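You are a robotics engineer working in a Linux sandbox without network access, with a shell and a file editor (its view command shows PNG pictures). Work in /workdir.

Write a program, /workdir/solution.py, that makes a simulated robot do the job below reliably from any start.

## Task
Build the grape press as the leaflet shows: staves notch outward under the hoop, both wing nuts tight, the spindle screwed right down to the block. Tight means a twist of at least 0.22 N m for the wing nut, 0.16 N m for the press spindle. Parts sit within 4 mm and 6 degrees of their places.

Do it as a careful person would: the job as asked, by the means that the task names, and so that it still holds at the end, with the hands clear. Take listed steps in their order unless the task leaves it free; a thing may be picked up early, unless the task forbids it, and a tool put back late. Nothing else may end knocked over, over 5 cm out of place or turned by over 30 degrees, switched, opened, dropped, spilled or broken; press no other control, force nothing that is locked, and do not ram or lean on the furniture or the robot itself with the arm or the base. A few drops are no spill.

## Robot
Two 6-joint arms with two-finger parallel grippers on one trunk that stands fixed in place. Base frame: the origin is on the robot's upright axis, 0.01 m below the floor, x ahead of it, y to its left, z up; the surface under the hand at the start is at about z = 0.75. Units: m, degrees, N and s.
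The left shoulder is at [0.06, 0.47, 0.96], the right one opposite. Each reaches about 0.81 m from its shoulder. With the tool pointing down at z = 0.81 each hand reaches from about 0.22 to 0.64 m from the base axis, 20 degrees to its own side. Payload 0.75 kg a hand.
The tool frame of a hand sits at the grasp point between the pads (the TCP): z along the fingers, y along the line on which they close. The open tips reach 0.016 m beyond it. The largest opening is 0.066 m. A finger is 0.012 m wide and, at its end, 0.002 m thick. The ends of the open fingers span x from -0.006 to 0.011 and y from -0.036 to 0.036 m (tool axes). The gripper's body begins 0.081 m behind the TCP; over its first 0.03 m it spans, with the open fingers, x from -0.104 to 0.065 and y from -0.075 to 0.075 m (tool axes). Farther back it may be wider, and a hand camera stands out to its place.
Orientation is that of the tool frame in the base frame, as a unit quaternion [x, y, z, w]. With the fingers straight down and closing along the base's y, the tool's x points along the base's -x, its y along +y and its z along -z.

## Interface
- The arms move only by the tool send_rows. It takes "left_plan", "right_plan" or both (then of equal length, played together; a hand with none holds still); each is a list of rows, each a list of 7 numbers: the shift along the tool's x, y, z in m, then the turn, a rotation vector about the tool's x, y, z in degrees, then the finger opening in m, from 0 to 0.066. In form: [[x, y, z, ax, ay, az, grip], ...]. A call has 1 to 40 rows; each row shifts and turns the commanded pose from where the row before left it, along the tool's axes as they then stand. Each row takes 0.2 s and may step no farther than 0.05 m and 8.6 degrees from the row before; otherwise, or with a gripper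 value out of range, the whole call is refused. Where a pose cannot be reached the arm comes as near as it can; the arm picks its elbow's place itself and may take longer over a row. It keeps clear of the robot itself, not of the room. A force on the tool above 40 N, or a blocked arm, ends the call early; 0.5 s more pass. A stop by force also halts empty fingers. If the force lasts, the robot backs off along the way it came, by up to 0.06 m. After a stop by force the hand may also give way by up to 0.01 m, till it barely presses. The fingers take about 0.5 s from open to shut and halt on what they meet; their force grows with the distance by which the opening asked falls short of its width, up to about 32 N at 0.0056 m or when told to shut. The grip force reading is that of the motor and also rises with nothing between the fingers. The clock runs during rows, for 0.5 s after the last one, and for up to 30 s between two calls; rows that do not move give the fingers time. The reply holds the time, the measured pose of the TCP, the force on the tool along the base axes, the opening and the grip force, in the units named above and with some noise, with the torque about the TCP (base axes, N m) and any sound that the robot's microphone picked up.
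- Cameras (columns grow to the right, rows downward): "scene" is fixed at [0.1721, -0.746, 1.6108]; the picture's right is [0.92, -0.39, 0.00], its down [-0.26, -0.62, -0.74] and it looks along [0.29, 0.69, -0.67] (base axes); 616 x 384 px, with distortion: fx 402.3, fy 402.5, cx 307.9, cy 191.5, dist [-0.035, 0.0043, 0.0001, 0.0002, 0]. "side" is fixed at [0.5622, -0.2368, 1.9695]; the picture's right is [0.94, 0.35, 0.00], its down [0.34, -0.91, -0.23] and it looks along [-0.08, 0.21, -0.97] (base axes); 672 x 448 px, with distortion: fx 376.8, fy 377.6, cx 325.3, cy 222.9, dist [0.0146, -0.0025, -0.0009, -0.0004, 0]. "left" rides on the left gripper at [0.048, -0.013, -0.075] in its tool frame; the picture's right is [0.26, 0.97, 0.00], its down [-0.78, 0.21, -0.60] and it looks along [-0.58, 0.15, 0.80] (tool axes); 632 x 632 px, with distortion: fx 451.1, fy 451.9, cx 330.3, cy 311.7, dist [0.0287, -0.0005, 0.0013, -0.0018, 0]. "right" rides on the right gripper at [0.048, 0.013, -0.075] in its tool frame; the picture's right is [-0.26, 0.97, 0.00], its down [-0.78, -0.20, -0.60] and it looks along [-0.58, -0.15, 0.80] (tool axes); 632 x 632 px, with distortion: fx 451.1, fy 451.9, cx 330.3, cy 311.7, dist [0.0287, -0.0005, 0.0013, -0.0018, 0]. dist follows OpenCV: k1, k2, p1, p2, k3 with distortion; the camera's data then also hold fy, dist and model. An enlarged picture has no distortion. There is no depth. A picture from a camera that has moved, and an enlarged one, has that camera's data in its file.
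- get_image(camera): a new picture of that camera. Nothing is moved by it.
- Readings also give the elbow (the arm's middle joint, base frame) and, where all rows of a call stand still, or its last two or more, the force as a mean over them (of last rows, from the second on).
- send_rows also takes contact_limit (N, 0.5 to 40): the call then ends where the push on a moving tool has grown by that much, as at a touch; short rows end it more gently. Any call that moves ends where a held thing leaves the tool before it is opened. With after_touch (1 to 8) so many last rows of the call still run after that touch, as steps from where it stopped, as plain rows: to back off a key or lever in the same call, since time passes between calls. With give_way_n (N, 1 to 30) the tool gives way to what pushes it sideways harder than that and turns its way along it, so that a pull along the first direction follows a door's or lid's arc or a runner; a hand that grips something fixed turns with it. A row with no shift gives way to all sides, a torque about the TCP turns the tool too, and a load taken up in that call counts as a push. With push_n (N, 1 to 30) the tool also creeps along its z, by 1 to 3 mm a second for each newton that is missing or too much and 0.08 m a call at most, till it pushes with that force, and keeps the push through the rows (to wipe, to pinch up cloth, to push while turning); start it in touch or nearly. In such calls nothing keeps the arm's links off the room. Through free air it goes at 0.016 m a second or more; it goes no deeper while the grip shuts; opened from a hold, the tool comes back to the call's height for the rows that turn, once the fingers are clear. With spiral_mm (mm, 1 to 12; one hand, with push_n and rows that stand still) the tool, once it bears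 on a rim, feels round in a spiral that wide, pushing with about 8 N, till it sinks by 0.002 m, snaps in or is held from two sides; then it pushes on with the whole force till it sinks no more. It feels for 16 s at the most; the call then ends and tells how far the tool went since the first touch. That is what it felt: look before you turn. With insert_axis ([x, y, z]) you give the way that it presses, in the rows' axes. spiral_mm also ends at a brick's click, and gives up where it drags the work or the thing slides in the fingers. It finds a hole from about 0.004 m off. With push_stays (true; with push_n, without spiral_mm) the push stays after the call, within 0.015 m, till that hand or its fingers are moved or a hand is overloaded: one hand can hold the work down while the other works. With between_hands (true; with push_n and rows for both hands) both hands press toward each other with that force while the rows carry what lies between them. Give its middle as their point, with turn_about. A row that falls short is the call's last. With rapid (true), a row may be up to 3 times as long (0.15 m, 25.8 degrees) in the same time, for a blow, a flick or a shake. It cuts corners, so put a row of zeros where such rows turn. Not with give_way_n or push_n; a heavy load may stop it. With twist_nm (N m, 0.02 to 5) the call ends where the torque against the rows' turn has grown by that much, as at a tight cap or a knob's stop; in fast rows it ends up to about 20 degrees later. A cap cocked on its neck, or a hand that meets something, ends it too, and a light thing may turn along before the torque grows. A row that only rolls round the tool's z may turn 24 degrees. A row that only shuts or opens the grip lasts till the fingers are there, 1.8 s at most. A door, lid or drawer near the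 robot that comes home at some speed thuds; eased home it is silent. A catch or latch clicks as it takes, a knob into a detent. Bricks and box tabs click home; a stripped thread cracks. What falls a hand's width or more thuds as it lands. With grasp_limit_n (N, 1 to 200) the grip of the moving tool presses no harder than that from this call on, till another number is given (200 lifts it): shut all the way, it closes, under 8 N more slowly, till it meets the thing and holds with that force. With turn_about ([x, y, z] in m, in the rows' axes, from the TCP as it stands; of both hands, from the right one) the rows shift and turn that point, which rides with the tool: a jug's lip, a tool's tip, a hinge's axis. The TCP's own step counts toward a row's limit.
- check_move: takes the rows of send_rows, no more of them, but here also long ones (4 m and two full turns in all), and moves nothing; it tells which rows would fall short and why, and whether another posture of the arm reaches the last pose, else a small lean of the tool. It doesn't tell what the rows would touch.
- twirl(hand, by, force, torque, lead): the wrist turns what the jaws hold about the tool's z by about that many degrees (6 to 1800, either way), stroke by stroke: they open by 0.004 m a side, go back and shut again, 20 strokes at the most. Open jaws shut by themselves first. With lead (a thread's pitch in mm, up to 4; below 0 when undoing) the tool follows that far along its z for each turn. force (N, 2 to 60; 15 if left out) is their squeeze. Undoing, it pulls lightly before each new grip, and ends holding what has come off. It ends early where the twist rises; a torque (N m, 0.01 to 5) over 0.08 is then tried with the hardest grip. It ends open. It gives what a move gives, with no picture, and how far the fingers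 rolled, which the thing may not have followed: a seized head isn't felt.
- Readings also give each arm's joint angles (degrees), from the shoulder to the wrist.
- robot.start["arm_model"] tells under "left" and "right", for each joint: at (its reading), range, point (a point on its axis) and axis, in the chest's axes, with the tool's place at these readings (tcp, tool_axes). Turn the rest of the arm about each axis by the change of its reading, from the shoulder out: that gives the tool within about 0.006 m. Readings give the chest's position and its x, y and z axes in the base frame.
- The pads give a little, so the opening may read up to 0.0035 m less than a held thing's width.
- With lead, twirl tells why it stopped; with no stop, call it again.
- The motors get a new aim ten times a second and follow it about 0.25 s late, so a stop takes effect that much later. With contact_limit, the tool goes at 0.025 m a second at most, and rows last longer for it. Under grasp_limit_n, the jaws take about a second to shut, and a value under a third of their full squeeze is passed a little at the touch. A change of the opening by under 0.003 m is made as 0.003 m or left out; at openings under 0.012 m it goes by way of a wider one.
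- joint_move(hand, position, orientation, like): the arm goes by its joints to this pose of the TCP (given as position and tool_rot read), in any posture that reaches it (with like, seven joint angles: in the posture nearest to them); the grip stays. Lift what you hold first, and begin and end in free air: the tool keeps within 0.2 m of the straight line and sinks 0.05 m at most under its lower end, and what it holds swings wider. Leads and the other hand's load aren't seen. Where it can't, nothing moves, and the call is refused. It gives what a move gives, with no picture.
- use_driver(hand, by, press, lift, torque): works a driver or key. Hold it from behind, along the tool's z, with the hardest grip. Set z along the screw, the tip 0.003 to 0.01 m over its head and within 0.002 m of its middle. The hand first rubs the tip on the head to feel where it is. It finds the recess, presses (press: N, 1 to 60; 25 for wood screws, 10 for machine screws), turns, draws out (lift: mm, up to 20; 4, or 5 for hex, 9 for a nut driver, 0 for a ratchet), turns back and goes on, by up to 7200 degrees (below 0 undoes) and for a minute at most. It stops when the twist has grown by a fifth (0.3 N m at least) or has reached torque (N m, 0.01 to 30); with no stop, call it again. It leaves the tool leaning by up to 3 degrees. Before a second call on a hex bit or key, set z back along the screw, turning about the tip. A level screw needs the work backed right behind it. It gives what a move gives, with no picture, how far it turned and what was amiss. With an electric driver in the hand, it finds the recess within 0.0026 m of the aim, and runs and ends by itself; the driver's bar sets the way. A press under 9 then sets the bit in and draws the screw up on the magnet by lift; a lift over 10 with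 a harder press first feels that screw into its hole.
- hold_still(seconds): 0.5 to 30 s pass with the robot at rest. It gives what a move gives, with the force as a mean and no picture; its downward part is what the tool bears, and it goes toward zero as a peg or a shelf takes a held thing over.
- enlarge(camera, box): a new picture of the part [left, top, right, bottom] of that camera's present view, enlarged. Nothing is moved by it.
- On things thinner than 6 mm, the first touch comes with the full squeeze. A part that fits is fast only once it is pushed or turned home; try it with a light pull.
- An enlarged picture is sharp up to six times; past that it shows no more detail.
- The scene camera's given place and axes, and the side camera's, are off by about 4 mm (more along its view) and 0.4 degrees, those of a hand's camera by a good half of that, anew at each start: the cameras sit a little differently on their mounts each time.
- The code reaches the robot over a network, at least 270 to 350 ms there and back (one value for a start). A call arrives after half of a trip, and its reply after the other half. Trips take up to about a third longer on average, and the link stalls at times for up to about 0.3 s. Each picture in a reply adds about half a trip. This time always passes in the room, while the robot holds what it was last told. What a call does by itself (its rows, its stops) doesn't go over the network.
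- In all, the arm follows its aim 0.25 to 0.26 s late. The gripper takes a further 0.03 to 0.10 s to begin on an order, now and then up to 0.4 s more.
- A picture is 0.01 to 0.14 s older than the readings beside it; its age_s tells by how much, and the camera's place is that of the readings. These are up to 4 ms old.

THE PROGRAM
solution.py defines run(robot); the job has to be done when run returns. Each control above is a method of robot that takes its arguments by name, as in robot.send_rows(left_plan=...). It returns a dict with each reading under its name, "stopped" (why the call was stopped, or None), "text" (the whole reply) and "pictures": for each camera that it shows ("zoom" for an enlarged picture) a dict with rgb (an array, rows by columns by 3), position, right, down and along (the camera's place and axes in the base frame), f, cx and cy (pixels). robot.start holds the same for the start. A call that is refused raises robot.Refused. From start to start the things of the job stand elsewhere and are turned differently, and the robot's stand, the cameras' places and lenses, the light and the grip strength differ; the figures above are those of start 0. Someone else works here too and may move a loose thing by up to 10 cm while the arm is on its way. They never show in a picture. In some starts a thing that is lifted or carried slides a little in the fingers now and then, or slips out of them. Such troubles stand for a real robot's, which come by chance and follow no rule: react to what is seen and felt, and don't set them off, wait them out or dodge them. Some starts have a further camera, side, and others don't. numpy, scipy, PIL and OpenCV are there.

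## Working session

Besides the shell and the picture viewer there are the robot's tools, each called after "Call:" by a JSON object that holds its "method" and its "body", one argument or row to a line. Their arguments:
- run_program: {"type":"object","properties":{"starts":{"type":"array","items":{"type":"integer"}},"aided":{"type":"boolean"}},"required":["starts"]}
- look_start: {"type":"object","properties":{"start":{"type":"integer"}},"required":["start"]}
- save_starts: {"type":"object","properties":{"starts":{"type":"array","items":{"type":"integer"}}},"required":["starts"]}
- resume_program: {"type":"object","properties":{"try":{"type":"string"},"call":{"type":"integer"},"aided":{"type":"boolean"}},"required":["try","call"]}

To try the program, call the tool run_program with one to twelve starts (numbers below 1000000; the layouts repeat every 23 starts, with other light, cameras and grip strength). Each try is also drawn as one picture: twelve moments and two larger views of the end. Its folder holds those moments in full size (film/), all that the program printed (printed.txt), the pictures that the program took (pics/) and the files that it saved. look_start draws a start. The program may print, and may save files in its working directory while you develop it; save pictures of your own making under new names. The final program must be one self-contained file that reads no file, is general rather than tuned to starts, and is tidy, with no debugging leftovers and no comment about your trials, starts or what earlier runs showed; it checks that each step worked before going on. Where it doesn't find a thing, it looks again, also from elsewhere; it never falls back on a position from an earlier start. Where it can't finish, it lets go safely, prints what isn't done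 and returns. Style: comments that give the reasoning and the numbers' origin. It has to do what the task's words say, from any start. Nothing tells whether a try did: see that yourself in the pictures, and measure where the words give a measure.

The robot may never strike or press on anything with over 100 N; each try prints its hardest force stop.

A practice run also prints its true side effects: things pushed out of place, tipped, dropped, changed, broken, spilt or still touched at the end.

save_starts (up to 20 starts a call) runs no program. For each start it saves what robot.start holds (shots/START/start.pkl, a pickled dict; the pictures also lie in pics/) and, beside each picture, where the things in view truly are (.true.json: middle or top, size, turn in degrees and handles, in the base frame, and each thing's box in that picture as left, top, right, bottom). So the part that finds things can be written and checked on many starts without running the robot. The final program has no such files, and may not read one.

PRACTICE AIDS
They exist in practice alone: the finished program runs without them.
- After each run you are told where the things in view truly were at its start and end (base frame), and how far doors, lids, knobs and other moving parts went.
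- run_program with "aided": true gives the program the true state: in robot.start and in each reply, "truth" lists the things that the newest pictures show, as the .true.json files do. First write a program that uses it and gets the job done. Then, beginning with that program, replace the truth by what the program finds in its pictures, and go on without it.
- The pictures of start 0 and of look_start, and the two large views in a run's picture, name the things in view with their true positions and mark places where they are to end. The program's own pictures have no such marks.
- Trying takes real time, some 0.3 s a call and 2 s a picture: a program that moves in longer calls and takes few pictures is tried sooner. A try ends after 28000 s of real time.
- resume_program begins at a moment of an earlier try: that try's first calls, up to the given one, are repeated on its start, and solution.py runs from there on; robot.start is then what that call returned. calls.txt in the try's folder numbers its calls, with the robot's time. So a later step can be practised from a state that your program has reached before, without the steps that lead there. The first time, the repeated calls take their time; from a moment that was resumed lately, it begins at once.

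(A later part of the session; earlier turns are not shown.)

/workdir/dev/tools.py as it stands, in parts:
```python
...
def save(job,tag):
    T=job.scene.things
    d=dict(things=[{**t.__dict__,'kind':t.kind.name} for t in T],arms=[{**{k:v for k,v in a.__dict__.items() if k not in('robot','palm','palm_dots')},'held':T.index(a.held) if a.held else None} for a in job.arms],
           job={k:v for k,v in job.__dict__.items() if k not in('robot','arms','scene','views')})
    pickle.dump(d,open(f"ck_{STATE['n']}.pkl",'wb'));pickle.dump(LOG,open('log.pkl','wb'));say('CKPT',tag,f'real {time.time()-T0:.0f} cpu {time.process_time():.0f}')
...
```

```bash
cd /workdir && cat dev/build.py && cat src/p8_run.py
```

```text
import sys,glob
src=''.join(open(f).read() for f in sorted(glob.glob('/workdir/src/p*.py')))
open('/workdir/dev/core.py','w').write(src)
for f in sys.argv[1:]: src+='\n\n'+open('/workdir/dev/'+f+'.py').read()
open('/workdir/solution.py','w').write(src)
compile(src,'solution.py','exec')


# ---------------------------------------------------------------------------------------------
# The job
# ---------------------------------------------------------------------------------------------

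def sits(thing, seat):
    """The task allows 4 mm and 6 degrees. The staves leave the plate less; threads may be part way down."""
    aside, up, leaning, turned = misfit(thing.kind, thing.pose, seat)
    return (aside < (1.7 if thing.kind is PLATE else 3.3) and -(16 if thing.kind in THREADS else 3.3) < up < 3.3
            and max(leaning, turned) < 5.2)


class Builder(Turner):
    """Goes through the leaflet's steps."""

    def install(self, kind, seats, depth, seat_costs=0):
        """Get a thing of a kind into one of the seats, which are so deep, whatever gets moved or slips."""
        for _ in range(12):
            try:
                for thing, seat in itertools.product(self.scene.unseated(kind), seats):
                    if sits(thing, seat):
                        if kind in THREADS:
                            thing.pose = level(seat, thing.pose[2, 3])
                            self.screw_down(thing)
                        thing.seat = seat
                        return
                # Held by its wall, the hoop has to slide the last bit by itself: the inner finger meets the staves.
                fall = 8 * (kind is HOOP and self.scene.weak_grip)
                carry = self.fetch(kind, above(seats, fall), seat_costs)
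                arm = carry.arm
                thing = arm.held
                if not (self.start_nut(arm, carry.target) if kind is NUT else self.put(arm, carry.target, depth - fall)):
                    self.put_aside(arm)
                elif kind in THREADS:  # it is looked at before each stroke
                    self.release(arm, thing, WIDE_OPEN)
                else:
                    self.leave(arm, fall)
                    if not sits(thing, above(carry.target, -fall)):
                        raise Lost(thing)  # the hand may hide too much of it to tell
            except Lost as lost:
                self.find_again(lost.thing, seats if lost.thing.kind is kind else [])
            except Blocked:
                self.clear_hands()
                self.take_stock(fallen=True)
        raise Trouble(f'the {kind.name} does not go into its place')

    def upright(self, place, step):
        """Upright poses at a place in the press, so many degrees apart."""
        return self.scene.base.pose @ shift(place) @ yaw(np.arange(0, 360, step))

    def over(self, kind, height):
        """The place in the press at some height over the middle of the part of a kind, as that really sits."""
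        pose = next(thing.pose for thing in self.scene.things if thing.kind is kind)
        return [*place_of(inv(self.scene.base.pose) @ pose)[:2], height]

    def look_around(self):
        self.find_base()
        for arm in self.arms:
            self.calibrate(arm)
        self.take_stock()

    def lay_plate(self):
        self.install(PLATE, self.upright(TRAY_TOP * Z, 15), 0)

    def stand_staves(self):
        pockets = self.upright(POCKET_FLOOR * Z, 45) @ shift(STAVE_RADIUS * X)
        costs = self.scene.pocket_costs(pockets)
        for _ in range(14):  # one that is in may have to make way for another
            seats = [thing.seat for thing in self.scene.things if thing.kind is STAVE and thing.seat is not None]
            filled = sum(1 << k for k, pocket in enumerate(pockets) if any(np.allclose(pocket, seat) for seat in seats))
            if filled == 255:
                return
            self.install(STAVE, pockets, TRAY_TOP - POCKET_FLOOR, costs[filled])
        raise Trouble("the staves keep getting in each other's way")

    def slip_on_hoop(self):
        self.install(HOOP, self.upright((POCKET_FLOOR + STAVE_STEP) * Z, 180), STAVE_HIGH - STAVE_STEP)

    def stand_block(self):
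        # Its hollow foot goes over the plate's peg.
        self.install(BLOCK, self.upright(self.over(PLATE, TRAY_TOP + PLATE_THICK), 15), PLATE_HIGH - PLATE_THICK)

    def lay_beam(self):
        self.install(BEAM, self.upright(COLLAR_TOP * Z, 180), STUD_TOP - COLLAR_TOP)

    def screw_on_nuts(self):
        for side in (-1, 1):
            self.install(NUT, self.upright([0, side * POST_Y, STUD_TOP - NUT_LEAD_IN], 10), NUT_LEAD_IN)

    def screw_in_spindle(self):
        start = self.over(BEAM, COLLAR_TOP + BOSS_TOP - SPINDLE_LEAD_IN)
        self.install(SPINDLE, self.upright(start, 10), SPINDLE_LEAD_IN)

    def clear_hands(self):
        for arm in self.arms:
            if arm.held:
                self.put_aside(arm)
            self.park(arm)


def run(robot):
    builder = Builder(robot)
    steps = [('finding the parts', builder.look_around), ('the plate', builder.lay_plate),
             ('the staves', builder.stand_staves), ('the hoop', builder.slip_on_hoop),
             ('the block', builder.stand_block), ('the beam', builder.lay_beam),
             ('the wing nuts', builder.screw_on_nuts), ('the spindle', builder.screw_in_spindle)]
    for number, (_, step) in enumerate(steps):
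        try:
            step()
        except (Trouble, robot.Refused) as trouble:
            print(f'Stopped: {trouble}. Not done: {", ".join(name for name, _ in steps[number:])}.')
            break
    else:
        print('The press is built.')
    try:
        builder.clear_hands()
    except (Trouble, robot.Refused) as trouble:
        print(f'The hands are not clear: {trouble}.')
```

Call:
{"method": "run_program", "body": {
  "starts": [300,301,302,303,304]
}}

```text
start 300: the program ran to its end; ended at 3094 s after 1463 calls; force stops 0; side effects: none; picture: runs/068_start300/film.png
truly, at the start (base frame, m): oak stave middle [0.326, 0.436, 0.784], turned -163.0 degrees; oak stave middle [0.276, 0.226, 0.784], turned -103.0 degrees; oak stave middle [0.365, 0.233, 0.784], turned 142.0 degrees; oak stave middle [0.452, 0.187, 0.784], turned -168.0 degrees; oak stave middle [0.461, 0.479, 0.784], turned -45.0 degrees; oak stave middle [0.571, 0.313, 0.784], turned -179.0 degrees; oak stave middle [0.572, 0.248, 0.784], turned -179.0 degrees; oak stave middle [0.573, 0.183, 0.784], turned -179.0 degrees; iron hoop middle [0.707, 0.293, 0.744], turned -30.0 degrees; pressing plate middle [0.462, -0.225, 0.757], turned 104.0 degrees; pressing block middle [0.626, -0.189, 0.779], turned -120.0 degrees; press beam middle [0.709, -0.311, 0.748], turned 92.0 degrees; wing nut middle [0.555, -0.256, 0.748], turned 44.0 degrees; wing nut middle [0.404, -0.383, 0.748], turned -72.0 degrees; press spindle middle [0.563, -0.331, 0.754], turned 27.0 degrees
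truly, at the end (base frame, m): oak stave middle [0.531, 0.025, 0.82], turned 91.0 degrees; oak stave middle [0.586, -0.029, 0.82], turned 1.0 degrees; oak stave middle [0.57, 0.009, 0.82], turned 46.0 degrees; oak stave middle [0.494, 0.007, 0.82], turned 136.0 degrees; oak stave middle [0.571, -0.068, 0.82], turned -44.0 degrees; oak stave middle [0.493, -0.07, 0.82], turned -134.0 degrees; oak stave middle [0.533, -0.085, 0.82], turned -90.0 degrees; oak stave middle [0.477, -0.031, 0.82], turned -180.0 degrees; iron hoop middle [0.533, -0.031, 0.861], turned 90.0 degrees; pressing plate middle [0.532, -0.03, 0.811], turned -179.0 degrees; pressing block middle [0.533, -0.03, 0.845], turned -138.0 degrees; press beam middle [0.531, -0.029, 0.913], turned 91.0 degrees; wing nut middle [0.53, 0.075, 0.929], turned 4.0 degrees; wing nut middle [0.533, -0.135, 0.929], turned -112.0 degrees; press spindle middle [0.531, -0.029, 0.929], turned 110.0 degrees
The press is built.

start 301: the program ran to its end; ended at 1981 s after 1008 calls; force stops 0; side effects: none; picture: runs/068_start301/film.png
truly, at the start (base frame, m): oak stave middle [0.515, 0.287, 0.784], turned -28.0 degrees; oak stave middle [0.347, 0.28, 0.784], turned -132.0 degrees; oak stave middle [0.386, 0.158, 0.784], turned -136.0 degrees; oak stave middle [0.378, 0.058, 0.784], turned 10.0 degrees; oak stave middle [0.508, 0.395, 0.784], turned 32.0 degrees; oak stave middle [0.627, 0.202, 0.784], turned 173.0 degrees; oak stave middle [0.619, 0.138, 0.784], turned 173.0 degrees; oak stave middle [0.612, 0.073, 0.784], turned 173.0 degrees; iron hoop middle [0.75, 0.184, 0.744], turned -9.0 degrees; pressing plate middle [0.534, -0.617, 0.757], turned -76.0 degrees; pressing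 block middle [0.685, -0.336, 0.779], turned 119.0 degrees; press beam middle [0.766, -0.444, 0.748], turned -173.0 degrees; wing nut middle [0.446, -0.361, 0.748], turned -158.0 degrees; wing nut middle [0.405, -0.468, 0.748], turned -60.0 degrees; press spindle middle [0.522, -0.45, 0.753], turned -178.0 degrees
truly, at the end (base frame, m): oak stave middle [0.585, -0.098, 0.82], turned 38.0 degrees; oak stave middle [0.508, -0.089, 0.82], turned 128.0 degrees; oak stave middle [0.487, -0.126, 0.82], turned 172.0 degrees; oak stave middle [0.536, -0.187, 0.82], turned -97.0 degrees; oak stave middle [0.499, -0.167, 0.82], turned -142.0 degrees; oak stave middle [0.548, -0.078, 0.82], turned 84.0 degrees; oak stave middle [0.597, -0.139, 0.82], turned -7.0 degrees; oak stave middle [0.576, -0.175, 0.82], turned -53.0 degrees; iron hoop middle [0.543, -0.133, 0.861], turned -97.0 degrees; pressing plate middle [0.544, -0.13, 0.811], turned 25.0 degrees; pressing block middle [0.544, -0.13, 0.845], turned 133.0 degrees; press beam middle [0.543, -0.132, 0.913], turned -97.0 degrees; wing nut middle [0.581, 0.009, 0.745], turned -1.0 degrees; wing nut middle [0.53, -0.237, 0.929], turned 79.0 degrees; press spindle middle [0.522, -0.45, 0.753], turned -178.0 degrees
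Stopped: no hand can get at the wing nut. Not done: the wing nuts, the spindle.

start 302: the program ran to its end; ended at 2799 s after 1318 calls; force stops 1, the hardest at 40 N; side effects: none; picture: runs/068_start302/film.png
truly, at the start (base frame, m): oak stave middle [0.429, 0.333, 0.784], turned -146.0 degrees; oak stave middle [0.299, 0.231, 0.784], turned -106.0 degrees; oak stave middle [0.4, 0.253, 0.784], turned 96.0 degrees; oak stave middle [0.456, 0.116, 0.784], turned 176.0 degrees; oak stave middle [0.573, 0.385, 0.784], turned -111.0 degrees; oak stave middle [0.555, 0.239, 0.784], turned 176.0 degrees; oak stave middle [0.551, 0.174, 0.784], turned 176.0 degrees; oak stave middle [0.546, 0.109, 0.784], turned 176.0 degrees; iron hoop middle [0.716, 0.203, 0.744], turned -13.0 degrees; pressing plate middle [0.624, -0.19, 0.757], turned 66.0 degrees; pressing block middle [0.598, -0.305, 0.779], turned 92.0 degrees; press beam middle [0.689, -0.507, 0.748], turned -106.0 degrees; wing nut middle [0.359, -0.27, 0.748], turned -50.0 degrees; wing nut middle [0.282, -0.554, 0.748], turned -12.0 degrees; press spindle middle [0.552, -0.46, 0.754], turned 86.0 degrees
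truly, at the end (base frame, m): oak stave middle [0.522, -0.141, 0.82], turned -50.0 degrees; oak stave middle [0.482, -0.155, 0.82], turned -94.0 degrees; oak stave middle [0.45, -0.058, 0.82], turned 131.0 degrees; oak stave middle [0.445, -0.136, 0.82], turned -138.0 degrees; oak stave middle [0.528, -0.064, 0.82], turned 41.0 degrees; oak stave middle [0.541, -0.103, 0.82], turned -3.0 degrees; oak stave middle [0.431, -0.096, 0.82], turned 176.0 degrees; oak stave middle [0.49, -0.044, 0.82], turned 86.0 degrees; iron hoop middle [0.487, -0.1, 0.861], turned -94.0 degrees; pressing plate middle [0.487, -0.099, 0.811], turned 15.0 degrees; pressing block middle [0.487, -0.099, 0.845], turned -15.0 degrees; press beam middle [0.486, -0.1, 0.913], turned -94.0 degrees; wing nut middle [0.478, -0.204, 0.929], turned -95.0 degrees; wing nut middle [0.493, 0.005, 0.929], turned -113.0 degrees; press spindle middle [0.486, -0.1, 0.929], turned -172.0 degrees
The press is built.

start 303: the program ran to its end; ended at 2572 s after 1199 calls; force stops 0; side effects: none; picture: runs/068_start303/film.png
truly, at the start (base frame, m): oak stave middle [0.393, 0.49, 0.791], turned -125.0 degrees; oak stave middle [0.264, 0.288, 0.791], turned -38.0 degrees; oak stave middle [0.394, 0.267, 0.791], turned 4.0 degrees; oak stave middle [0.344, 0.152, 0.791], turned 119.0 degrees; oak stave middle [0.515, 0.506, 0.791], turned -103.0 degrees; oak stave middle [0.558, 0.343, 0.791], turned 177.0 degrees; oak stave middle [0.554, 0.278, 0.791], turned 177.0 degrees; oak stave middle [0.589, 0.186, 0.791], turned -74.0 degrees; iron hoop middle [0.681, 0.32, 0.751], turned -4.0 degrees; pressing plate middle [0.356, -0.467, 0.764], turned 170.0 degrees; pressing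 block middle [0.529, -0.178, 0.786], turned -175.0 degrees; press beam middle [0.702, -0.369, 0.755], turned -37.0 degrees; wing nut middle [0.357, -0.203, 0.755], turned 14.0 degrees; wing nut middle [0.457, -0.418, 0.755], turned -139.0 degrees; press spindle middle [0.484, -0.275, 0.761], turned -138.0 degrees
truly, at the end (base frame, m): oak stave middle [0.459, 0.044, 0.828], turned 132.0 degrees; oak stave middle [0.5, 0.058, 0.828], turned 88.0 degrees; oak stave middle [0.534, -0.038, 0.828], turned -49.0 degrees; oak stave middle [0.538, 0.04, 0.828], turned 42.0 degrees; oak stave middle [0.442, 0.005, 0.828], turned 178.0 degrees; oak stave middle [0.494, -0.051, 0.828], turned -92.0 degrees; oak stave middle [0.456, -0.034, 0.828], turned -137.0 degrees; oak stave middle [0.552, 0.0, 0.828], turned -3.0 degrees; iron hoop middle [0.497, 0.003, 0.868], turned -93.0 degrees; pressing plate middle [0.496, 0.004, 0.819], turned 104.0 degrees; pressing block middle [0.496, 0.005, 0.852], turned 163.0 degrees; press beam middle [0.498, 0.004, 0.92], turned 87.0 degrees; wing nut middle [0.502, 0.108, 0.936], turned 166.0 degrees; wing nut middle [0.492, -0.102, 0.936], turned -105.0 degrees; press spindle middle [0.498, 0.004, 0.937], turned -92.0 degrees
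The press is built.

start 304: the program ran to its end; ended at 2646 s after 1193 calls; force stops 4, the hardest at 40 N; side effects: none; picture: runs/068_start304/film.png
truly, at the start (base frame, m): oak stave middle [0.367, 0.458, 0.785], turned -58.0 degrees; oak stave middle [0.38, 0.334, 0.785], turned -149.0 degrees; oak stave middle [0.415, 0.368, 0.785], turned -174.0 degrees; oak stave middle [0.443, 0.25, 0.785], turned -3.0 degrees; oak stave middle [0.55, 0.543, 0.785], turned -33.0 degrees; oak stave middle [0.497, 0.443, 0.785], turned -174.0 degrees; oak stave middle [0.505, 0.378, 0.785], turned -174.0 degrees; oak stave middle [0.512, 0.314, 0.785], turned -174.0 degrees; iron hoop middle [0.604, 0.369, 0.745], turned 4.0 degrees; pressing plate middle [0.367, -0.197, 0.758], turned -122.0 degrees; pressing block middle [0.471, -0.127, 0.78], turned 112.0 degrees; press beam middle [0.718, -0.265, 0.749], turned 102.0 degrees; wing nut middle [0.501, -0.259, 0.749], turned 79.0 degrees; wing nut middle [0.405, -0.368, 0.749], turned -159.0 degrees; press spindle middle [0.606, -0.197, 0.755], turned 149.0 degrees
truly, at the end (base frame, m): oak stave middle [0.534, 0.064, 0.821], turned -40.0 degrees; oak stave middle [0.437, 0.092, 0.821], turned -174.0 degrees; oak stave middle [0.485, 0.152, 0.821], turned 97.0 degrees; oak stave middle [0.526, 0.141, 0.821], turned 52.0 degrees; oak stave middle [0.498, 0.043, 0.821], turned -83.0 degrees; oak stave middle [0.457, 0.054, 0.821], turned -128.0 degrees; oak stave middle [0.448, 0.132, 0.821], turned 142.0 degrees; oak stave middle [0.546, 0.104, 0.821], turned 7.0 degrees; iron hoop middle [0.492, 0.098, 0.862], turned 97.0 degrees; pressing plate middle [0.494, 0.1, 0.812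], turned -47.0 degrees; pressing block middle [0.494, 0.101, 0.846], turned 41.0 degrees; press beam middle [0.491, 0.098, 0.914], turned 97.0 degrees; wing nut middle [0.503, -0.007, 0.93], turned 62.0 degrees; wing nut middle [0.479, 0.202, 0.93], turned -139.0 degrees; press spindle middle [0.491, 0.098, 0.93], turned -104.0 degrees
The press is built.
```

```bash
cd /workdir && ls runs/068_start301 | head; ls runs/068_start301/pics | tail -24; tail -90 runs/068_start301/calls.txt | cut -c1-220
```

```text
calls.txt
film
film.png
pics
printed.txt
solution.py
900_right.json
900_right.png
906_right.json
906_right.png
912_right.json
912_right.png
918_right.json
918_right.png
924_right.json
924_right.png
931_right.json
931_right.png
937_right.json
937_right.png
943_right.json
943_right.png
949_right.json
949_right.png
956_right.json
956_right.png
983_right.json
983_right.png
998_right.json
998_right.png
919 1769.3 s send_rows
920 1778.2 s send_rows
921 1778.6 s get_image
922 1780.3 s send_rows
923 1781.9 s send_rows
924 1783.5 s send_rows
925 1785.2 s send_rows
926 1786.9 s send_rows
927 1788.5 s send_rows
928 1790.2 s send_rows
929 1791.8 s send_rows
930 1793.5 s send_rows
931 1795.3 s send_rows
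932 1797.2 s send_rows
933 1798.5 s send_rows
934 1800.1 s send_rows
935 1802.0 s send_rows
936 1802.3 s get_image
937 1806.8 s send_rows
938 1807.1 s get_image
939 1807.7 s enlarge
940 1808.2 s enlarge
941 1810.5 s send_rows
942 1811.8 s send_rows
943 1812.1 s get_image
944 1814.1 s send_rows
945 1814.5 s get_image
946 1816.1 s send_rows
947 1818.0 s send_rows
948 1818.3 s get_image
949 1822.4 s send_rows
950 1823.6 s send_rows
951 1824.0 s get_image
952 1825.8 s send_rows
953 1828.5 s send_rows
954 1828.8 s get_image
955 1830.3 s send_rows
956 1831.7 s send_rows
957 1833.6 s send_rows
958 1841.1 s send_rows
959 1841.4 s get_image
960 1842.0 s enlarge
961 1842.5 s enlarge
962 1844.6 s send_rows
963 1845.8 s send_rows
964 1846.1 s get_image
965 1848.2 s send_rows
966 1848.5 s get_image
967 1850.0 s send_rows
968 1851.2 s send_rows
969 1852.7 s send_rows
970 1854.5 s send_rows
971 1854.8 s get_image
972 1864.0 s send_rows
973 1866.3 s send_rows
974 1867.5 s send_rows
975 1867.9 s get_image
976 1868.4 s enlarge
977 1868.9 s enlarge
978 1870.5 s send_rows
979 1871.8 s send_rows
980 1873.0 s send_rows
981 1874.3 s send_rows
982 1875.5 s send_rows
983 1876.7 s send_rows
984 1878.0 s send_rows
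985 1885.5 s send_rows
986 1887.2 s joint_move
987 1887.6 s enlarge
988 1888.1 s enlarge
989 1896.4 s send_rows
990 1896.8 s get_image
991 1904.2 s send_rows
992 1906.0 s joint_move
993 1913.8 s send_rows
994 1914.1 s get_image
995 1919.0 s send_rows
996 1919.3 s get_image
997 1934.3 s send_rows
998 1936.2 s joint_move
999 1942.5 s send_rows
1000 1942.8 s get_image
1001 1945.7 s send_rows
1002 1946.0 s get_image
1003 1952.0 s send_rows
1004 1952.4 s get_image
1005 1953.0 s enlarge
1006 1953.7 s enlarge
1007 1979.5 s send_rows
1008 1981.3 s joint_move
```

View /workdir/runs/068_start301/film.png

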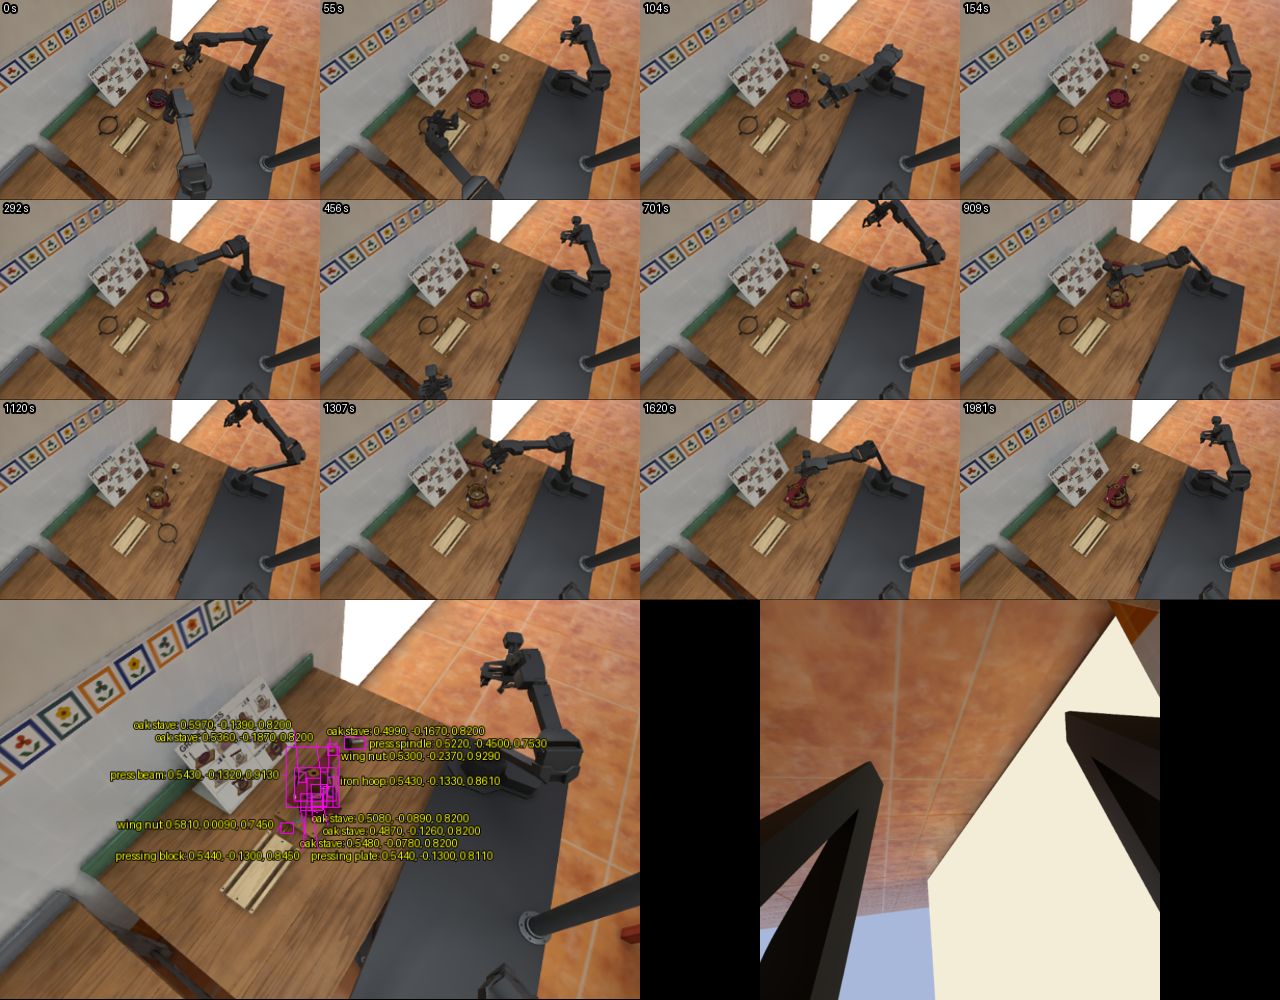

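```bash
cd /workdir && ls runs/068_start301/pics | grep png | sort -n | tail -40 | tr '\n' ' '; grep -v "send_rows$\|get_image$\|enlarge$\|joint_move$" runs/068_start301/calls.txt | tail; cat src/p7_screw.py
```

```text
895_right.png 900_right.png 906_right.png 912_right.png 918_right.png 924_right.png 931_right.png 937_right.png 943_right.png 949_right.png 956_right.png 983_right.png 998_right.png 1001_right.png 1002_zoom.png 1003_zoom.png 1006_right.png 1008_right.png 1011_right.png 1014_right.png 1017_right.png 1022_right.png 1023_zoom.png 1024_zoom.png 1027_right.png 1029_right.png 1034_right.png 1038_right.png 1039_zoom.png 1040_zoom.png 1050_zoom.png 1051_zoom.png 1053_right.png 1058_right.png 1060_right.png 1064_left.png 1066_left.png 1068_left.png 1069_zoom.png 1070_zoom.png 

# ---------------------------------------------------------------------------------------------
# Turning threads
# ---------------------------------------------------------------------------------------------

# pitch: mm a turn. end: the height at which it gets tight. opening: lets the fingers pass round it.
# holds, the firmest first: (heading of the closing line on the thing, how far off that may be,
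# height on its axis, how far the fingertips go past that point).
Thread = namedtuple('Thread', 'pitch end opening holds')
THREADS = {NUT: Thread(1.5, COLLAR_TOP + BEAM_THICK, 58, [(78, 34, 10, 3), (0, 15, 17, 8)]),
           SPINDLE: Thread(2, TRAY_TOP + PLATE_THICK + BLOCK_HIGH, WIDE_OPEN, [(0, 90, 78, 6)])}
WAYS, TILTS = np.meshgrid(np.arange(0, -360, -5), np.arange(-70, 71, 5))
# The tool as for aimed(), with its fingertips by bite past a height on the thread's axis.
Stance = namedtuple('Stance', 'way tilt height bite')


def stance_tools(thing, stances):
    way, tilt, height, bite = np.moveaxis(np.array(stances, float), -1, 0)
    return aimed(place_of(thing.pose) + np.multiply.outer(height, Z), way, tilt) @ shift(np.multiply.outer(bite, Z))


def evenly(path, step):
    """The postures of a fine path between which no joint goes much farther than step."""
    gone = np.r_[0, np.cumsum(abs(np.diff(path, axis=0)).max(1))]
    return path[np.searchsorted(gone, np.linspace(0, gone[-1], int(gone[-1] / step) + 2)[1:] - 1e-9)]


class Turner(Handler):
    """Screws wing nuts and the spindle down."""

    def swings(self, arm, thing, tools, bearable=3):
        """For tools that stand 5 degrees apart along their rows, how far the hand can swing on from each."""
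        joints = arm.solve(tools)
        free = (strain(joints) < bearable) & (arm.burden(joints, 0) < LIFTABLE)
        if free.any():
            hand = arm.hand(THREADS[thing.kind].opening)
            free[free] = room(apply(tools[free], hand), self.scene.others(thing), slack_of(hand)).min(0) > 1
        return 5 * np.cumprod([np.roll(free, -k, -1) for k in range(37)], 0)[1:].sum(0)

    def best_stroke(self, thing, arm_now, stance_now, firm):
        """The arm, the stance to start from and the angle of the longest stroke on a thing as it stands."""
        best, holds = (0, None, None, 0), THREADS[thing.kind].holds
        for arm, hold in itertools.product(self.arms, holds):
            line, leeway, height, bite = hold
            stances = np.stack(np.broadcast_arrays(WAYS, TILTS, height, bite), -1)
            angles = self.swings(arm, thing, stance_tools(thing, stances))
            askew = wrap(WAYS + 90 - heading(thing.pose[:3, 0]) - line, 180)
            worth = 100 + angles - 8 * abs(askew) / leeway - abs(TILTS - 30) / 10
            if firm and hold is holds[0]:  # a finger meets a wing 23 degrees past the middle of the hold
                worth += 200 * (angles > askew + 45)
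            worth *= (angles > 0) * (abs(askew) <= leeway) * (1 if arm is arm_now else 0.8)
            if stance_now:
                worth *= np.where(abs(TILTS - stance_now.tilt) < 20, 1, 0.9)
            k = np.unravel_index(worth.argmax(), worth.shape)
            if worth[k] > best[0]:
                best = worth[k], arm, Stance(*stances[k]), angles[k]
        if not best[0]:
            raise Trouble(f'no hand can swing round the {thing.kind.name}')
        return best[1:]

    def check_thread(self, arm, thing):
        """See how high a thing is on its thread and how it is turned; gives by how much it lags what was thought."""
        period = thing.kind.period
        for look in lambda: [arm.look()], lambda: self.close_views(arm, thing):
            pose, fit = likeliest(look(), thing.kind, thing.pose @ yaw(np.arange(4) * period / 4),
                                  [0, 0, 3, 0, 0, period / 8], [0.4, 0.4, 2, 0.2, 0.2, 90], self.scene.bodies(thing), 2)
            if fit.support > SEEN:
                lag = heading(pose[:3, 0]) - heading(thing.pose[:3, 0])
                thing.pose = level(pose, pose[2, 3])
                return wrap(lag - 15, period) + 15
        raise Lost(thing)

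    def swing(self, arm, thing, angle, piece=180, press=0):
        """Turn what the hand holds clockwise and down along its thread, piece by piece.

        Ends early, with True, once the fingers are prised 3 mm apart.
        """
        angles, start, least = np.arange(angle + 1.0), arm.tool, arm.gap
        moves = shift(np.outer(-angles / 360 * THREADS[thing.kind].pitch, Z)) @ yaw(-angles, place_of(thing.pose))
        path = arm.solve(moves @ start)
        for first in range(0, angle, piece):
            if not arm.follow(evenly(path[first:first + piece + 1], 5), press=press) or abs(arm.gap - least) > 3:
                break
            least = min(least, arm.gap)
        gone = -heading((arm.tool @ inv(start))[:3, 0])
        thing.pose = moves[abs(wrap(angles - gone)).argmin()] @ thing.pose
        return arm.gap > least + 3

    def take_stance(self, thing, arm, stance, old):
        """Bring the open fingers round a thing for a stroke, by swinging back from an old stance if that can be done."""
        opening, path = THREADS[thing.kind].opening, None
        if old and abs(old.tilt - stance.tilt) < 20:
            now = old._replace(way=stance.way - 120 + wrap(heading(arm.tool[:3, 1]) - 90 - stance.way + 120))
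            path = arm.solve(stance_tools(thing, np.linspace(now, stance, 90)))
        if path is None or not in_reach(path, 6).all():
            self.go(arm, above(stance_tools(thing, stance), 25), opening)
        else:
            arm.travel(evenly(path, 7), opening)
        arm.settle(stance_tools(thing, stance), within=(2, 2, 3))

    def screw_down(self, thing):
        """Turn a thing down its thread till it is tight. The torque reading is too rough to tell, but the grip does.

        A wing prises fingers that squeeze with 23 N or more apart by 0.3 mm a degree, which takes 0.4 N m.
        Where there is no wing, the fingers slip round at about 0.3 N m. Both are more than the task asks.
        """
        thread, arm, stance, slips = THREADS[thing.kind], None, None, 0
        for _ in range(120):
            old_arm, old = arm, stance
            arm, stance, angle = self.best_stroke(thing, arm, stance, slips > 0)
            self.take_stance(thing, arm, stance, old if arm is old_arm else None)
            lag = self.check_thread(arm, thing)
            left = thing.pose[2, 3] - self.scene.table - thread.end
            if left < 1.5 and lag > 18:
                slips += 1
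            elif thing.kind is SPINDLE:
                slips = 0
            if slips == (4 if thing.kind is NUT else 2):
                break
            if thing.kind is NUT and abs(lag) > 10:  # the wings stand otherwise than the stance was chosen for
                continue
            arm.settle(stance_tools(thing, stance), within=(2, 2, 3))
            arm.grip(0)
            if thing.kind is NUT and left < 2 and arm.gap < 35:
                if self.swing(arm, thing, angle, piece=8):
                    break
            else:  # short strokes keep slipping fingers on the thing; a light push helps the thread to catch
                short = slips or (thing.kind is SPINDLE and left < 0)
                self.swing(arm, thing, min(angle, 30) if short else angle, press=2 * (left > 9.5))
            arm.grip(thread.opening)
        else:
            raise Trouble(f'the {thing.kind.name} does not get tight')
        self.release(arm, thing, WIDE_OPEN)
        self.check_thread(arm, thing)
        if thing.pose[2, 3] - self.scene.table > thread.end + 2:
            raise Trouble(f'the {thing.kind.name} sticks before it is down')

    def start_nut(self, arm, seat):
        """Set the held nut on its stud and give it a first stroke. False if it won't catch."""
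        nut, mouth = arm.held, above(seat, NUT_LEAD_IN)
        for _ in range(4):
            self.hover(arm, mouth, 9)
            self.bring(arm, mouth, 2, (0.6, 1.2, 1))
            self.lower(arm, above(mouth, -1), 4)
            arm.follow([arm.joints], press=2)
            nut.pose = level(mouth, (arm.tool @ arm.in_hand)[2, 3])
            self.swing(arm, nut, self.swings(arm, nut, yaw(WAYS[0], place_of(mouth)) @ arm.tool, 6)[0], press=2)
            self.check_hold(arm)
            if (misfit(NUT, nut.pose, seat)[:3] < [2, 1.3, 5]).all():
                return True
        return False
```

```bash
cd /workdir && cat src/p6_job.py
```

```text
# ---------------------------------------------------------------------------------------------
# Taking and placing
# ---------------------------------------------------------------------------------------------

def misfit(kind, pose, seat):
    """How far a pose is from a seat: sideways, upward, in lean and in turn."""
    off = inv(seat) @ pose
    return np.array([norm((place_of(pose) - place_of(seat))[:2]), pose[2, 3] - seat[2, 3], lean(off),
                     abs(wrap(heading(off[:3, 0]), kind.period)) if kind.period else 0])


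class Handler(Lookout):
    """Takes parts and puts them down."""

    def close_views(self, arm, thing):
        """The hand's picture and, for a thing at the press, the fixed cameras', all set true on the press base."""
        views, base = [arm.look()], self.scene.base
        if self.scene.at_press(thing):
            views += self.enlarged(self.fixed, [thing.middle], 2.4 * thing.kind.mesh.radius + 40)
            for view in views:
                fit = refine([view], [base.body], self.middle, [1, 1, 1, 0.2, 0.2, 0.2],
                             self.scene.bodies(base, thing) + [thing.body])
                if fit.support > 0.45 and fit.count > 60:
                    if view is views[0]:
                        arm.sight(view, fit, self.middle)
                        arm.calibrate()
                    view.pose = inv(fit.move) @ view.pose
        return views

    def inspect(self, arm, thing, near):
        """Look at a thing from close by and correct its pose; also see that its neighbours are still there."""
        # Which way round a fallen thing lies shows only from some sides.
        views, wanted = [], 1 if len(thing.rests) == 1 else 3
        for tool in itertools.islice(self.scene.viewpoints(arm, thing.body, near), wanted + 1):
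            self.go(arm, tool, WIDE_OPEN)
            views = (views + [arm.look()])[-wanted:]
            pose, fit = recognise(views, thing.kind, thing.pose, 12, self.scene.bodies(thing), thing.loose)
            if len(views) == wanted and fit.support > FAINT and fit.count > 25:
                thing.pose = pose
                for other in self.vanished(views + self.enlarged(self.fixed, [thing.middle], 380), thing):
                    raise Lost(other)
                return
        arm.balks.append(near)
        raise Lost(thing)

    def check_place(self, views, thing, span, loose):
        """Correct the pose of a thing that is at most a few mm off."""
        fit = locate(views, [thing.body], shift(thing.middle), [span, span, 0, 0, 0, span],
                     [span / 2, span / 2, 0.7 * loose, 0.3 * loose, 0.3 * loose, span / 2], self.scene.bodies(thing))
        if fit.support < SEEN or fit.count < 25:
            raise Lost(thing)
        thing.pose = fit.move @ thing.pose

    def check_hold(self, arm):
        """See how a thing sits in the fingers now."""
        thing = arm.held
        thing.pose = arm.tool @ arm.in_hand
        views, others = self.close_views(arm, thing), self.scene.bodies()
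        # It can slide between the pads, swing about the closing line, and spin where it is held by a round part.
        tips, freedom = arm.tool @ shift(TIP), np.array([1, 0.4, 1, 0.7, 2, 0.7])
        slid, arm.pinch = arm.gap < arm.pinch - 3, arm.gap  # so far that the fingers have a thinner part of it
        fit = locate(views, [thing.body], tips, slid * np.array([10, 0, 28, 6, 30, 6]), (1 + 4 * slid) * freedom, others, 8)
        for enough, frame, span in ((1, tips, [8, 0, 8, 4, 20, 4]), (PLAIN, thing.pose, [2, 2, 2, 2, 2, 36]),
                                    (FAINT, tips, [15, 0, 15, 12, 50, 8])):
            if fit.support < enough:
                wide = locate(views, [thing.body], frame, span, 5 * freedom, others)
                fit = wide if wide.support > fit.support + 0.08 and merit(wide) > merit(fit) else fit
        thing.pose = fit.move @ thing.pose
        arm.in_hand = inv(arm.tool) @ thing.pose

    def lift(self, arm):
        """Lift a thing that has just been pinched, if need be after sliding it nearer; gives the tool pose before that."""
        thing, posture = arm.held, arm.joints
        for _ in range(8):  # far out, the joints' friction reads as 40 N and stops a call now and then
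            slide = self.scene.way_in(arm)
            if not slide or arm.travel(slide):
                foot = arm.tool
                if arm.travel(way_up(arm, foot, place_of(arm.in_hand))[1:4]) or arm.tool[2, 3] > foot[2, 3] + RUNG:
                    return foot
                if arm.burden(arm.joints, thing.kind.kg) > LIFTABLE - 0.1:
                    arm.travel(arm.solve(drawn_in(arm, [4, 8])))
        arm.balks.append(posture)
        thing.pose = arm.tool @ arm.in_hand
        self.release(arm, thing)
        raise Lost(thing)

    def take(self, thing, carry):
        """Pinch a thing and lift it a little."""
        arm, swivel = carry.arm, inv(thing.pose) @ carry.start
        grasp = swivel @ carry.grasp
        self.go(arm, raised(arm, thing.pose @ grasp, TIP, 32), straddle(thing, carry))
        for height, span, within in (27, 6, (2, 3, 2)), (0, 3, (2, 3, 2)), (0, 0, (1, 1, 1.5)):
            if arm.settle(raised(arm, thing.pose @ grasp, TIP, height), within=within) > 6:
                arm.balks.append(arm.solve(thing.pose @ grasp))
                raise Lost(thing)  # something is in the way that the scene doesn't have there
            if span:
                self.check_place([arm.look()], thing, span, thing.loose)
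        arm.grip(0)
        if arm.gap > carry.width + 3:  # the fingertips have caught a wider part just below
            arm.grip(straddle(thing, carry))
            arm.settle(above(arm.tool, 1.7), within=(1, 0.5, 1.5))
            arm.grip(0)
        arm.held, arm.in_hand, arm.pinch = thing, inv(arm.tool) @ thing.pose @ swivel, arm.gap
        pinched = arm.in_hand
        foot = self.lift(arm)
        self.check_hold(arm)
        if carry.width == LUG and lean(inv(pinched) @ arm.in_hand) > 12:  # the hoop's far side has stayed down
            self.scene.weak_grip, thing.pose = True, foot @ pinched
            arm.travel(arm.line(arm.tool, foot, 10))
            self.release(arm, thing)
            raise Lost(thing)

    def hover(self, arm, seat, height):
        """Take the held thing from afar to some height over a seat, and see how it is held there."""
        self.go(arm, raised(arm, seat @ inv(arm.in_hand), place_of(arm.in_hand), height + 10))
        self.bring(arm, seat, height, (2, 3, 2))
        self.check_hold(arm)

    def bring(self, arm, seat, height, within):
        """Take the held thing the last bit to some height over a seat; gives how far off it stays."""
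        foot = place_of(arm.in_hand)
        return arm.settle(raised(arm, seat @ inv(arm.in_hand), foot, height), foot, within)

    def lower(self, arm, pose, beyond):
        """Take the held thing down to a pose and let the shoulder sink on by so much; gives how far it went on.

        Were the other joints to go on too, they would shove a thing that is held up sideways.
        """
        path = arm.line(arm.tool, pose @ inv(arm.in_hand), 1.5)
        sink = np.degrees(beyond / norm((place_of(pose) - arm.shoulder)[:2]))
        arm.follow(np.concatenate([path, path[-1] + np.outer([0.5, 1], [0, sink, 0, 0, 0, 0])]))
        return pose[2, 3] - (arm.tool @ arm.in_hand)[2, 3]

    def put(self, arm, seat, depth):
        """Lower the held thing into a seat whose last so many mm are a close fit. False if it won't go in.

        The arm lands within about 1 mm of its aim, which is more than some seats leave, so the thing
        pecks lightly at places round the aim till it sinks in.
        """
        thing = arm.held
        heights = np.arange(depth + 14, depth + 110, 8)
        gaps = room(apply(shift(np.outer(heights, Z)) @ seat, thing.kind.dots), self.scene.others()).min(0)
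        clear = heights[(gaps > 13).argmax()]  # from there down it may pass close by other things
        self.hover(arm, seat, clear)
        if clear > heights[0]:
            self.bring(arm, seat, clear - 3, (1.5, 3, 1.5))
            self.bring(arm, seat, heights[0] + 2, (2, 3, 2))
            self.check_hold(arm)
        self.bring(arm, seat, heights[0], (1.2, 2, 1.5))
        for attempt in range(14):
            aim = shift(apply(yaw(137.5 * attempt), 0.5 * np.sqrt(max(attempt - 2, 0)) * X)) @ seat
            if self.bring(arm, aim, depth + 2, (0.6, 1.2, 0.8)) > 6 and attempt > 1:
                break  # something is in the way
            if not depth or self.lower(arm, above(aim, depth - 1), 6) > 2.5:
                for beyond in (5, 14, 25):  # what rubs gets a firmer push, of up to 8 N
                    if self.lower(arm, seat, beyond) > -1.8:
                        break
                self.check_hold(arm)
                # The hand may hide how deep it is. If it keeps stopping short, it is let go and looked at then.
                allowed = [3 if depth else 1.3, 2.5, 5, 5] if attempt < 3 else [4, max(depth - 3, 3), 7, 6]
                if (misfit(thing.kind, thing.pose, seat) < allowed)[:3 if thing.kind is SPINDLE else 4].all():
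                    return True
            self.bring(arm, seat, depth + 5, (2, 3, 2))
            self.check_hold(arm)
        arm.balks.append(arm.solve(seat @ inv(arm.in_hand)))
        return False

    def release(self, arm, thing, most=STRADDLE):
        """Take the push off, open by as much as the neighbours allow, and rise."""
        arm.held = None
        arm.follow([arm.joints])
        openings = np.minimum(arm.gap + 1.5 + np.arange(LET_GO, most + 1, 2), WIDE_OPEN)  # the pads give by 1.5 mm
        hands = np.array([apply(arm.tool, arm.hand(opening)) for opening in openings])
        gaps = room(hands, self.scene.others(thing)).min(0)
        arm.grip(openings[np.cumprod(gaps > min(gaps[0], 7) - 0.5).sum() - 1])
        arm.travel(way_up(arm, arm.tool)[1:4])

    def set_down(self, arm, spot):
        """Leave the held thing on the table."""
        thing = arm.held
        for _ in range(3):
            self.hover(arm, spot, 16)
            self.bring(arm, spot, 5, (3, 2, 1))
            self.lower(arm, spot, 6)
            self.check_hold(arm)
            if lean(thing.pose @ inv(spot)) < 5:  # a stave topples from 8 degrees on
                break
        self.release(arm, thing)
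        thing.pose = shift((place_of(thing.pose) - place_of(spot)) * [1, 1, 0]) @ spot

    def put_aside(self, arm):
        """Take the held thing to the handiest free spot; if none can be reached, leave it on what is below."""
        scene, thing = self.scene, arm.held
        for like in None, thing.pose, aimed(ORIGIN, 0, 30) @ arm.in_hand:  # resting, as it leans, or as suits the hand
            if carry := scene.plan(thing, scene.spots(thing, like)):
                return self.set_down(arm, carry.target)
        moves, _ = Relief(scene.table, scene.bodies()).drop(thing.kind, thing.pose, np.eye(4)[None])
        self.lower(arm, moves[0] @ thing.pose, 6)
        self.leave(arm)

    def shove(self, thing):
        """Push a thing to where a hand can take it. It may veer, so it then counts as lost."""
        arm = self.arms[int(thing.middle[1] < 0)]
        self.inspect(arm, thing, ALOFT)
        arm, opening, tools, target = self.scene.plan_shove(thing)
        self.go(arm, raised(arm, tools[0], TIP, 32), opening)
        for tool in raised(arm, tools[0], TIP, 25), *tools:
            if arm.settle(tool, within=(3, 1.5, 3)) > 8:
                break
        arm.travel(way_up(arm, arm.tool)[1:4])
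        thing.pose = target
        raise Lost(thing)

    def make_way(self, thing, goal):
        """No hand can take a thing to a goal: move a neighbour of either off if that helps, or else the thing itself."""
        scene = self.scene
        stuck = Thing(thing.kind, goal) if scene.can_take(thing) else thing
        apart = {other: norm(other.middle - stuck.middle) - other.kind.mesh.radius for other in scene.others(thing)
                 if other.kind.pinches and (other.seat is None or other.kind is thing.kind is STAVE)}
        near = [other for other in sorted(apart, key=apart.get) if apart[other] < 90 and scene.can_take(other)]
        if near and scene.can_take(stuck, *near):
            other = next((other for other in near if scene.can_take(stuck, other)), near[0])
            carry = scene.plan(other, scene.spots(other))
            self.inspect(carry.arm, other, carry.arm.solve(carry.start @ carry.grasp))
            other.seat = None
            self.take(other, carry)
            self.put_aside(carry.arm)
        else:
            self.shove(thing)

    def next_carry(self, things, goals, goal_costs):
        """Of some things the one that is cheapest to bring to a goal, and its next carry if there is any."""
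        chosen, best, limit = things[0], None, np.inf
        for regrasps, thing in itertools.product(range(3), things):
            if regrasps * REGRASP_COST < limit and (carry := self.scene.plan(thing, goals, goal_costs, limit, regrasps)):
                chosen, best, limit = thing, carry, carry.cost
        return chosen, best

    def fetch(self, kind, goals, goal_costs):
        """Get a loose thing of a kind into a hand, held so that it can go to one of the goals. Gives that carry."""
        for _ in range(7):
            # One that has fallen at the press goes first: it is in the others' way, or they would wall it in.
            things = self.scene.unseated(kind)
            things = [thing for thing in things if self.scene.at_press(thing, 60)] or things
            thing, carry = self.next_carry(things, goals, goal_costs)
            if carry:
                self.inspect(carry.arm, thing, carry.arm.solve(carry.start @ carry.grasp))
                _, carry = self.next_carry([thing], goals, goal_costs)
            if not carry:
                self.make_way(thing, goals[np.argmin(goal_costs)])
                continue
            self.take(thing, carry)
            _, onward = self.next_carry([thing], goals, goal_costs)
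            if not onward:
                self.put_aside(carry.arm)
            elif onward.final:
                return onward
            else:
                self.set_down(carry.arm, onward.target)
        raise Trouble(f'no grasp brings the {kind.name} to its place')

    def leave(self, arm, fall=0):
        """Let go of a thing so high above its seat, and see how it sits then."""
        thing = arm.held
        self.release(arm, thing)
        thing.pose = above(thing.pose, -fall)
        pose, fit = recognise(self.close_views(arm, thing), thing.kind, thing.pose, 4, self.scene.bodies(thing), 5)
        if fit.support < SEEN:
            raise Lost(thing)
        thing.pose = pose
```

```bash
cd /workdir && cat > /tmp/m.py <<'E'
import sys
from PIL import Image, ImageDraw
run=sys.argv[1]; names=sys.argv[2:]
W=400; cols=4
ims=[Image.open(f'/workdir/runs/{run}/pics/{n}.png').convert('RGB') for n in names]
rows=(len(ims)+cols-1)//cols
o=Image.new('RGB',(W*cols,W*rows))
for i,(im,n) in enumerate(zip(ims,names)):
    im.thumbnail((W,W)); ImageDraw.Draw(im).text((3,3),n,fill='yellow'); o.paste(im,(i%cols*W,i//cols*W))
o.save('/tmp/m.png')
E
python3 /tmp/m.py 068_start301 1001_right 1006_right 1008_right 1011_right 1014_right 1017_right 1022_right 1027_right 1029_right 1034_right 1038_right 1039_zoom 1053_right 1060_right 1064_left 1068_left
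```

```text
(no output)
```

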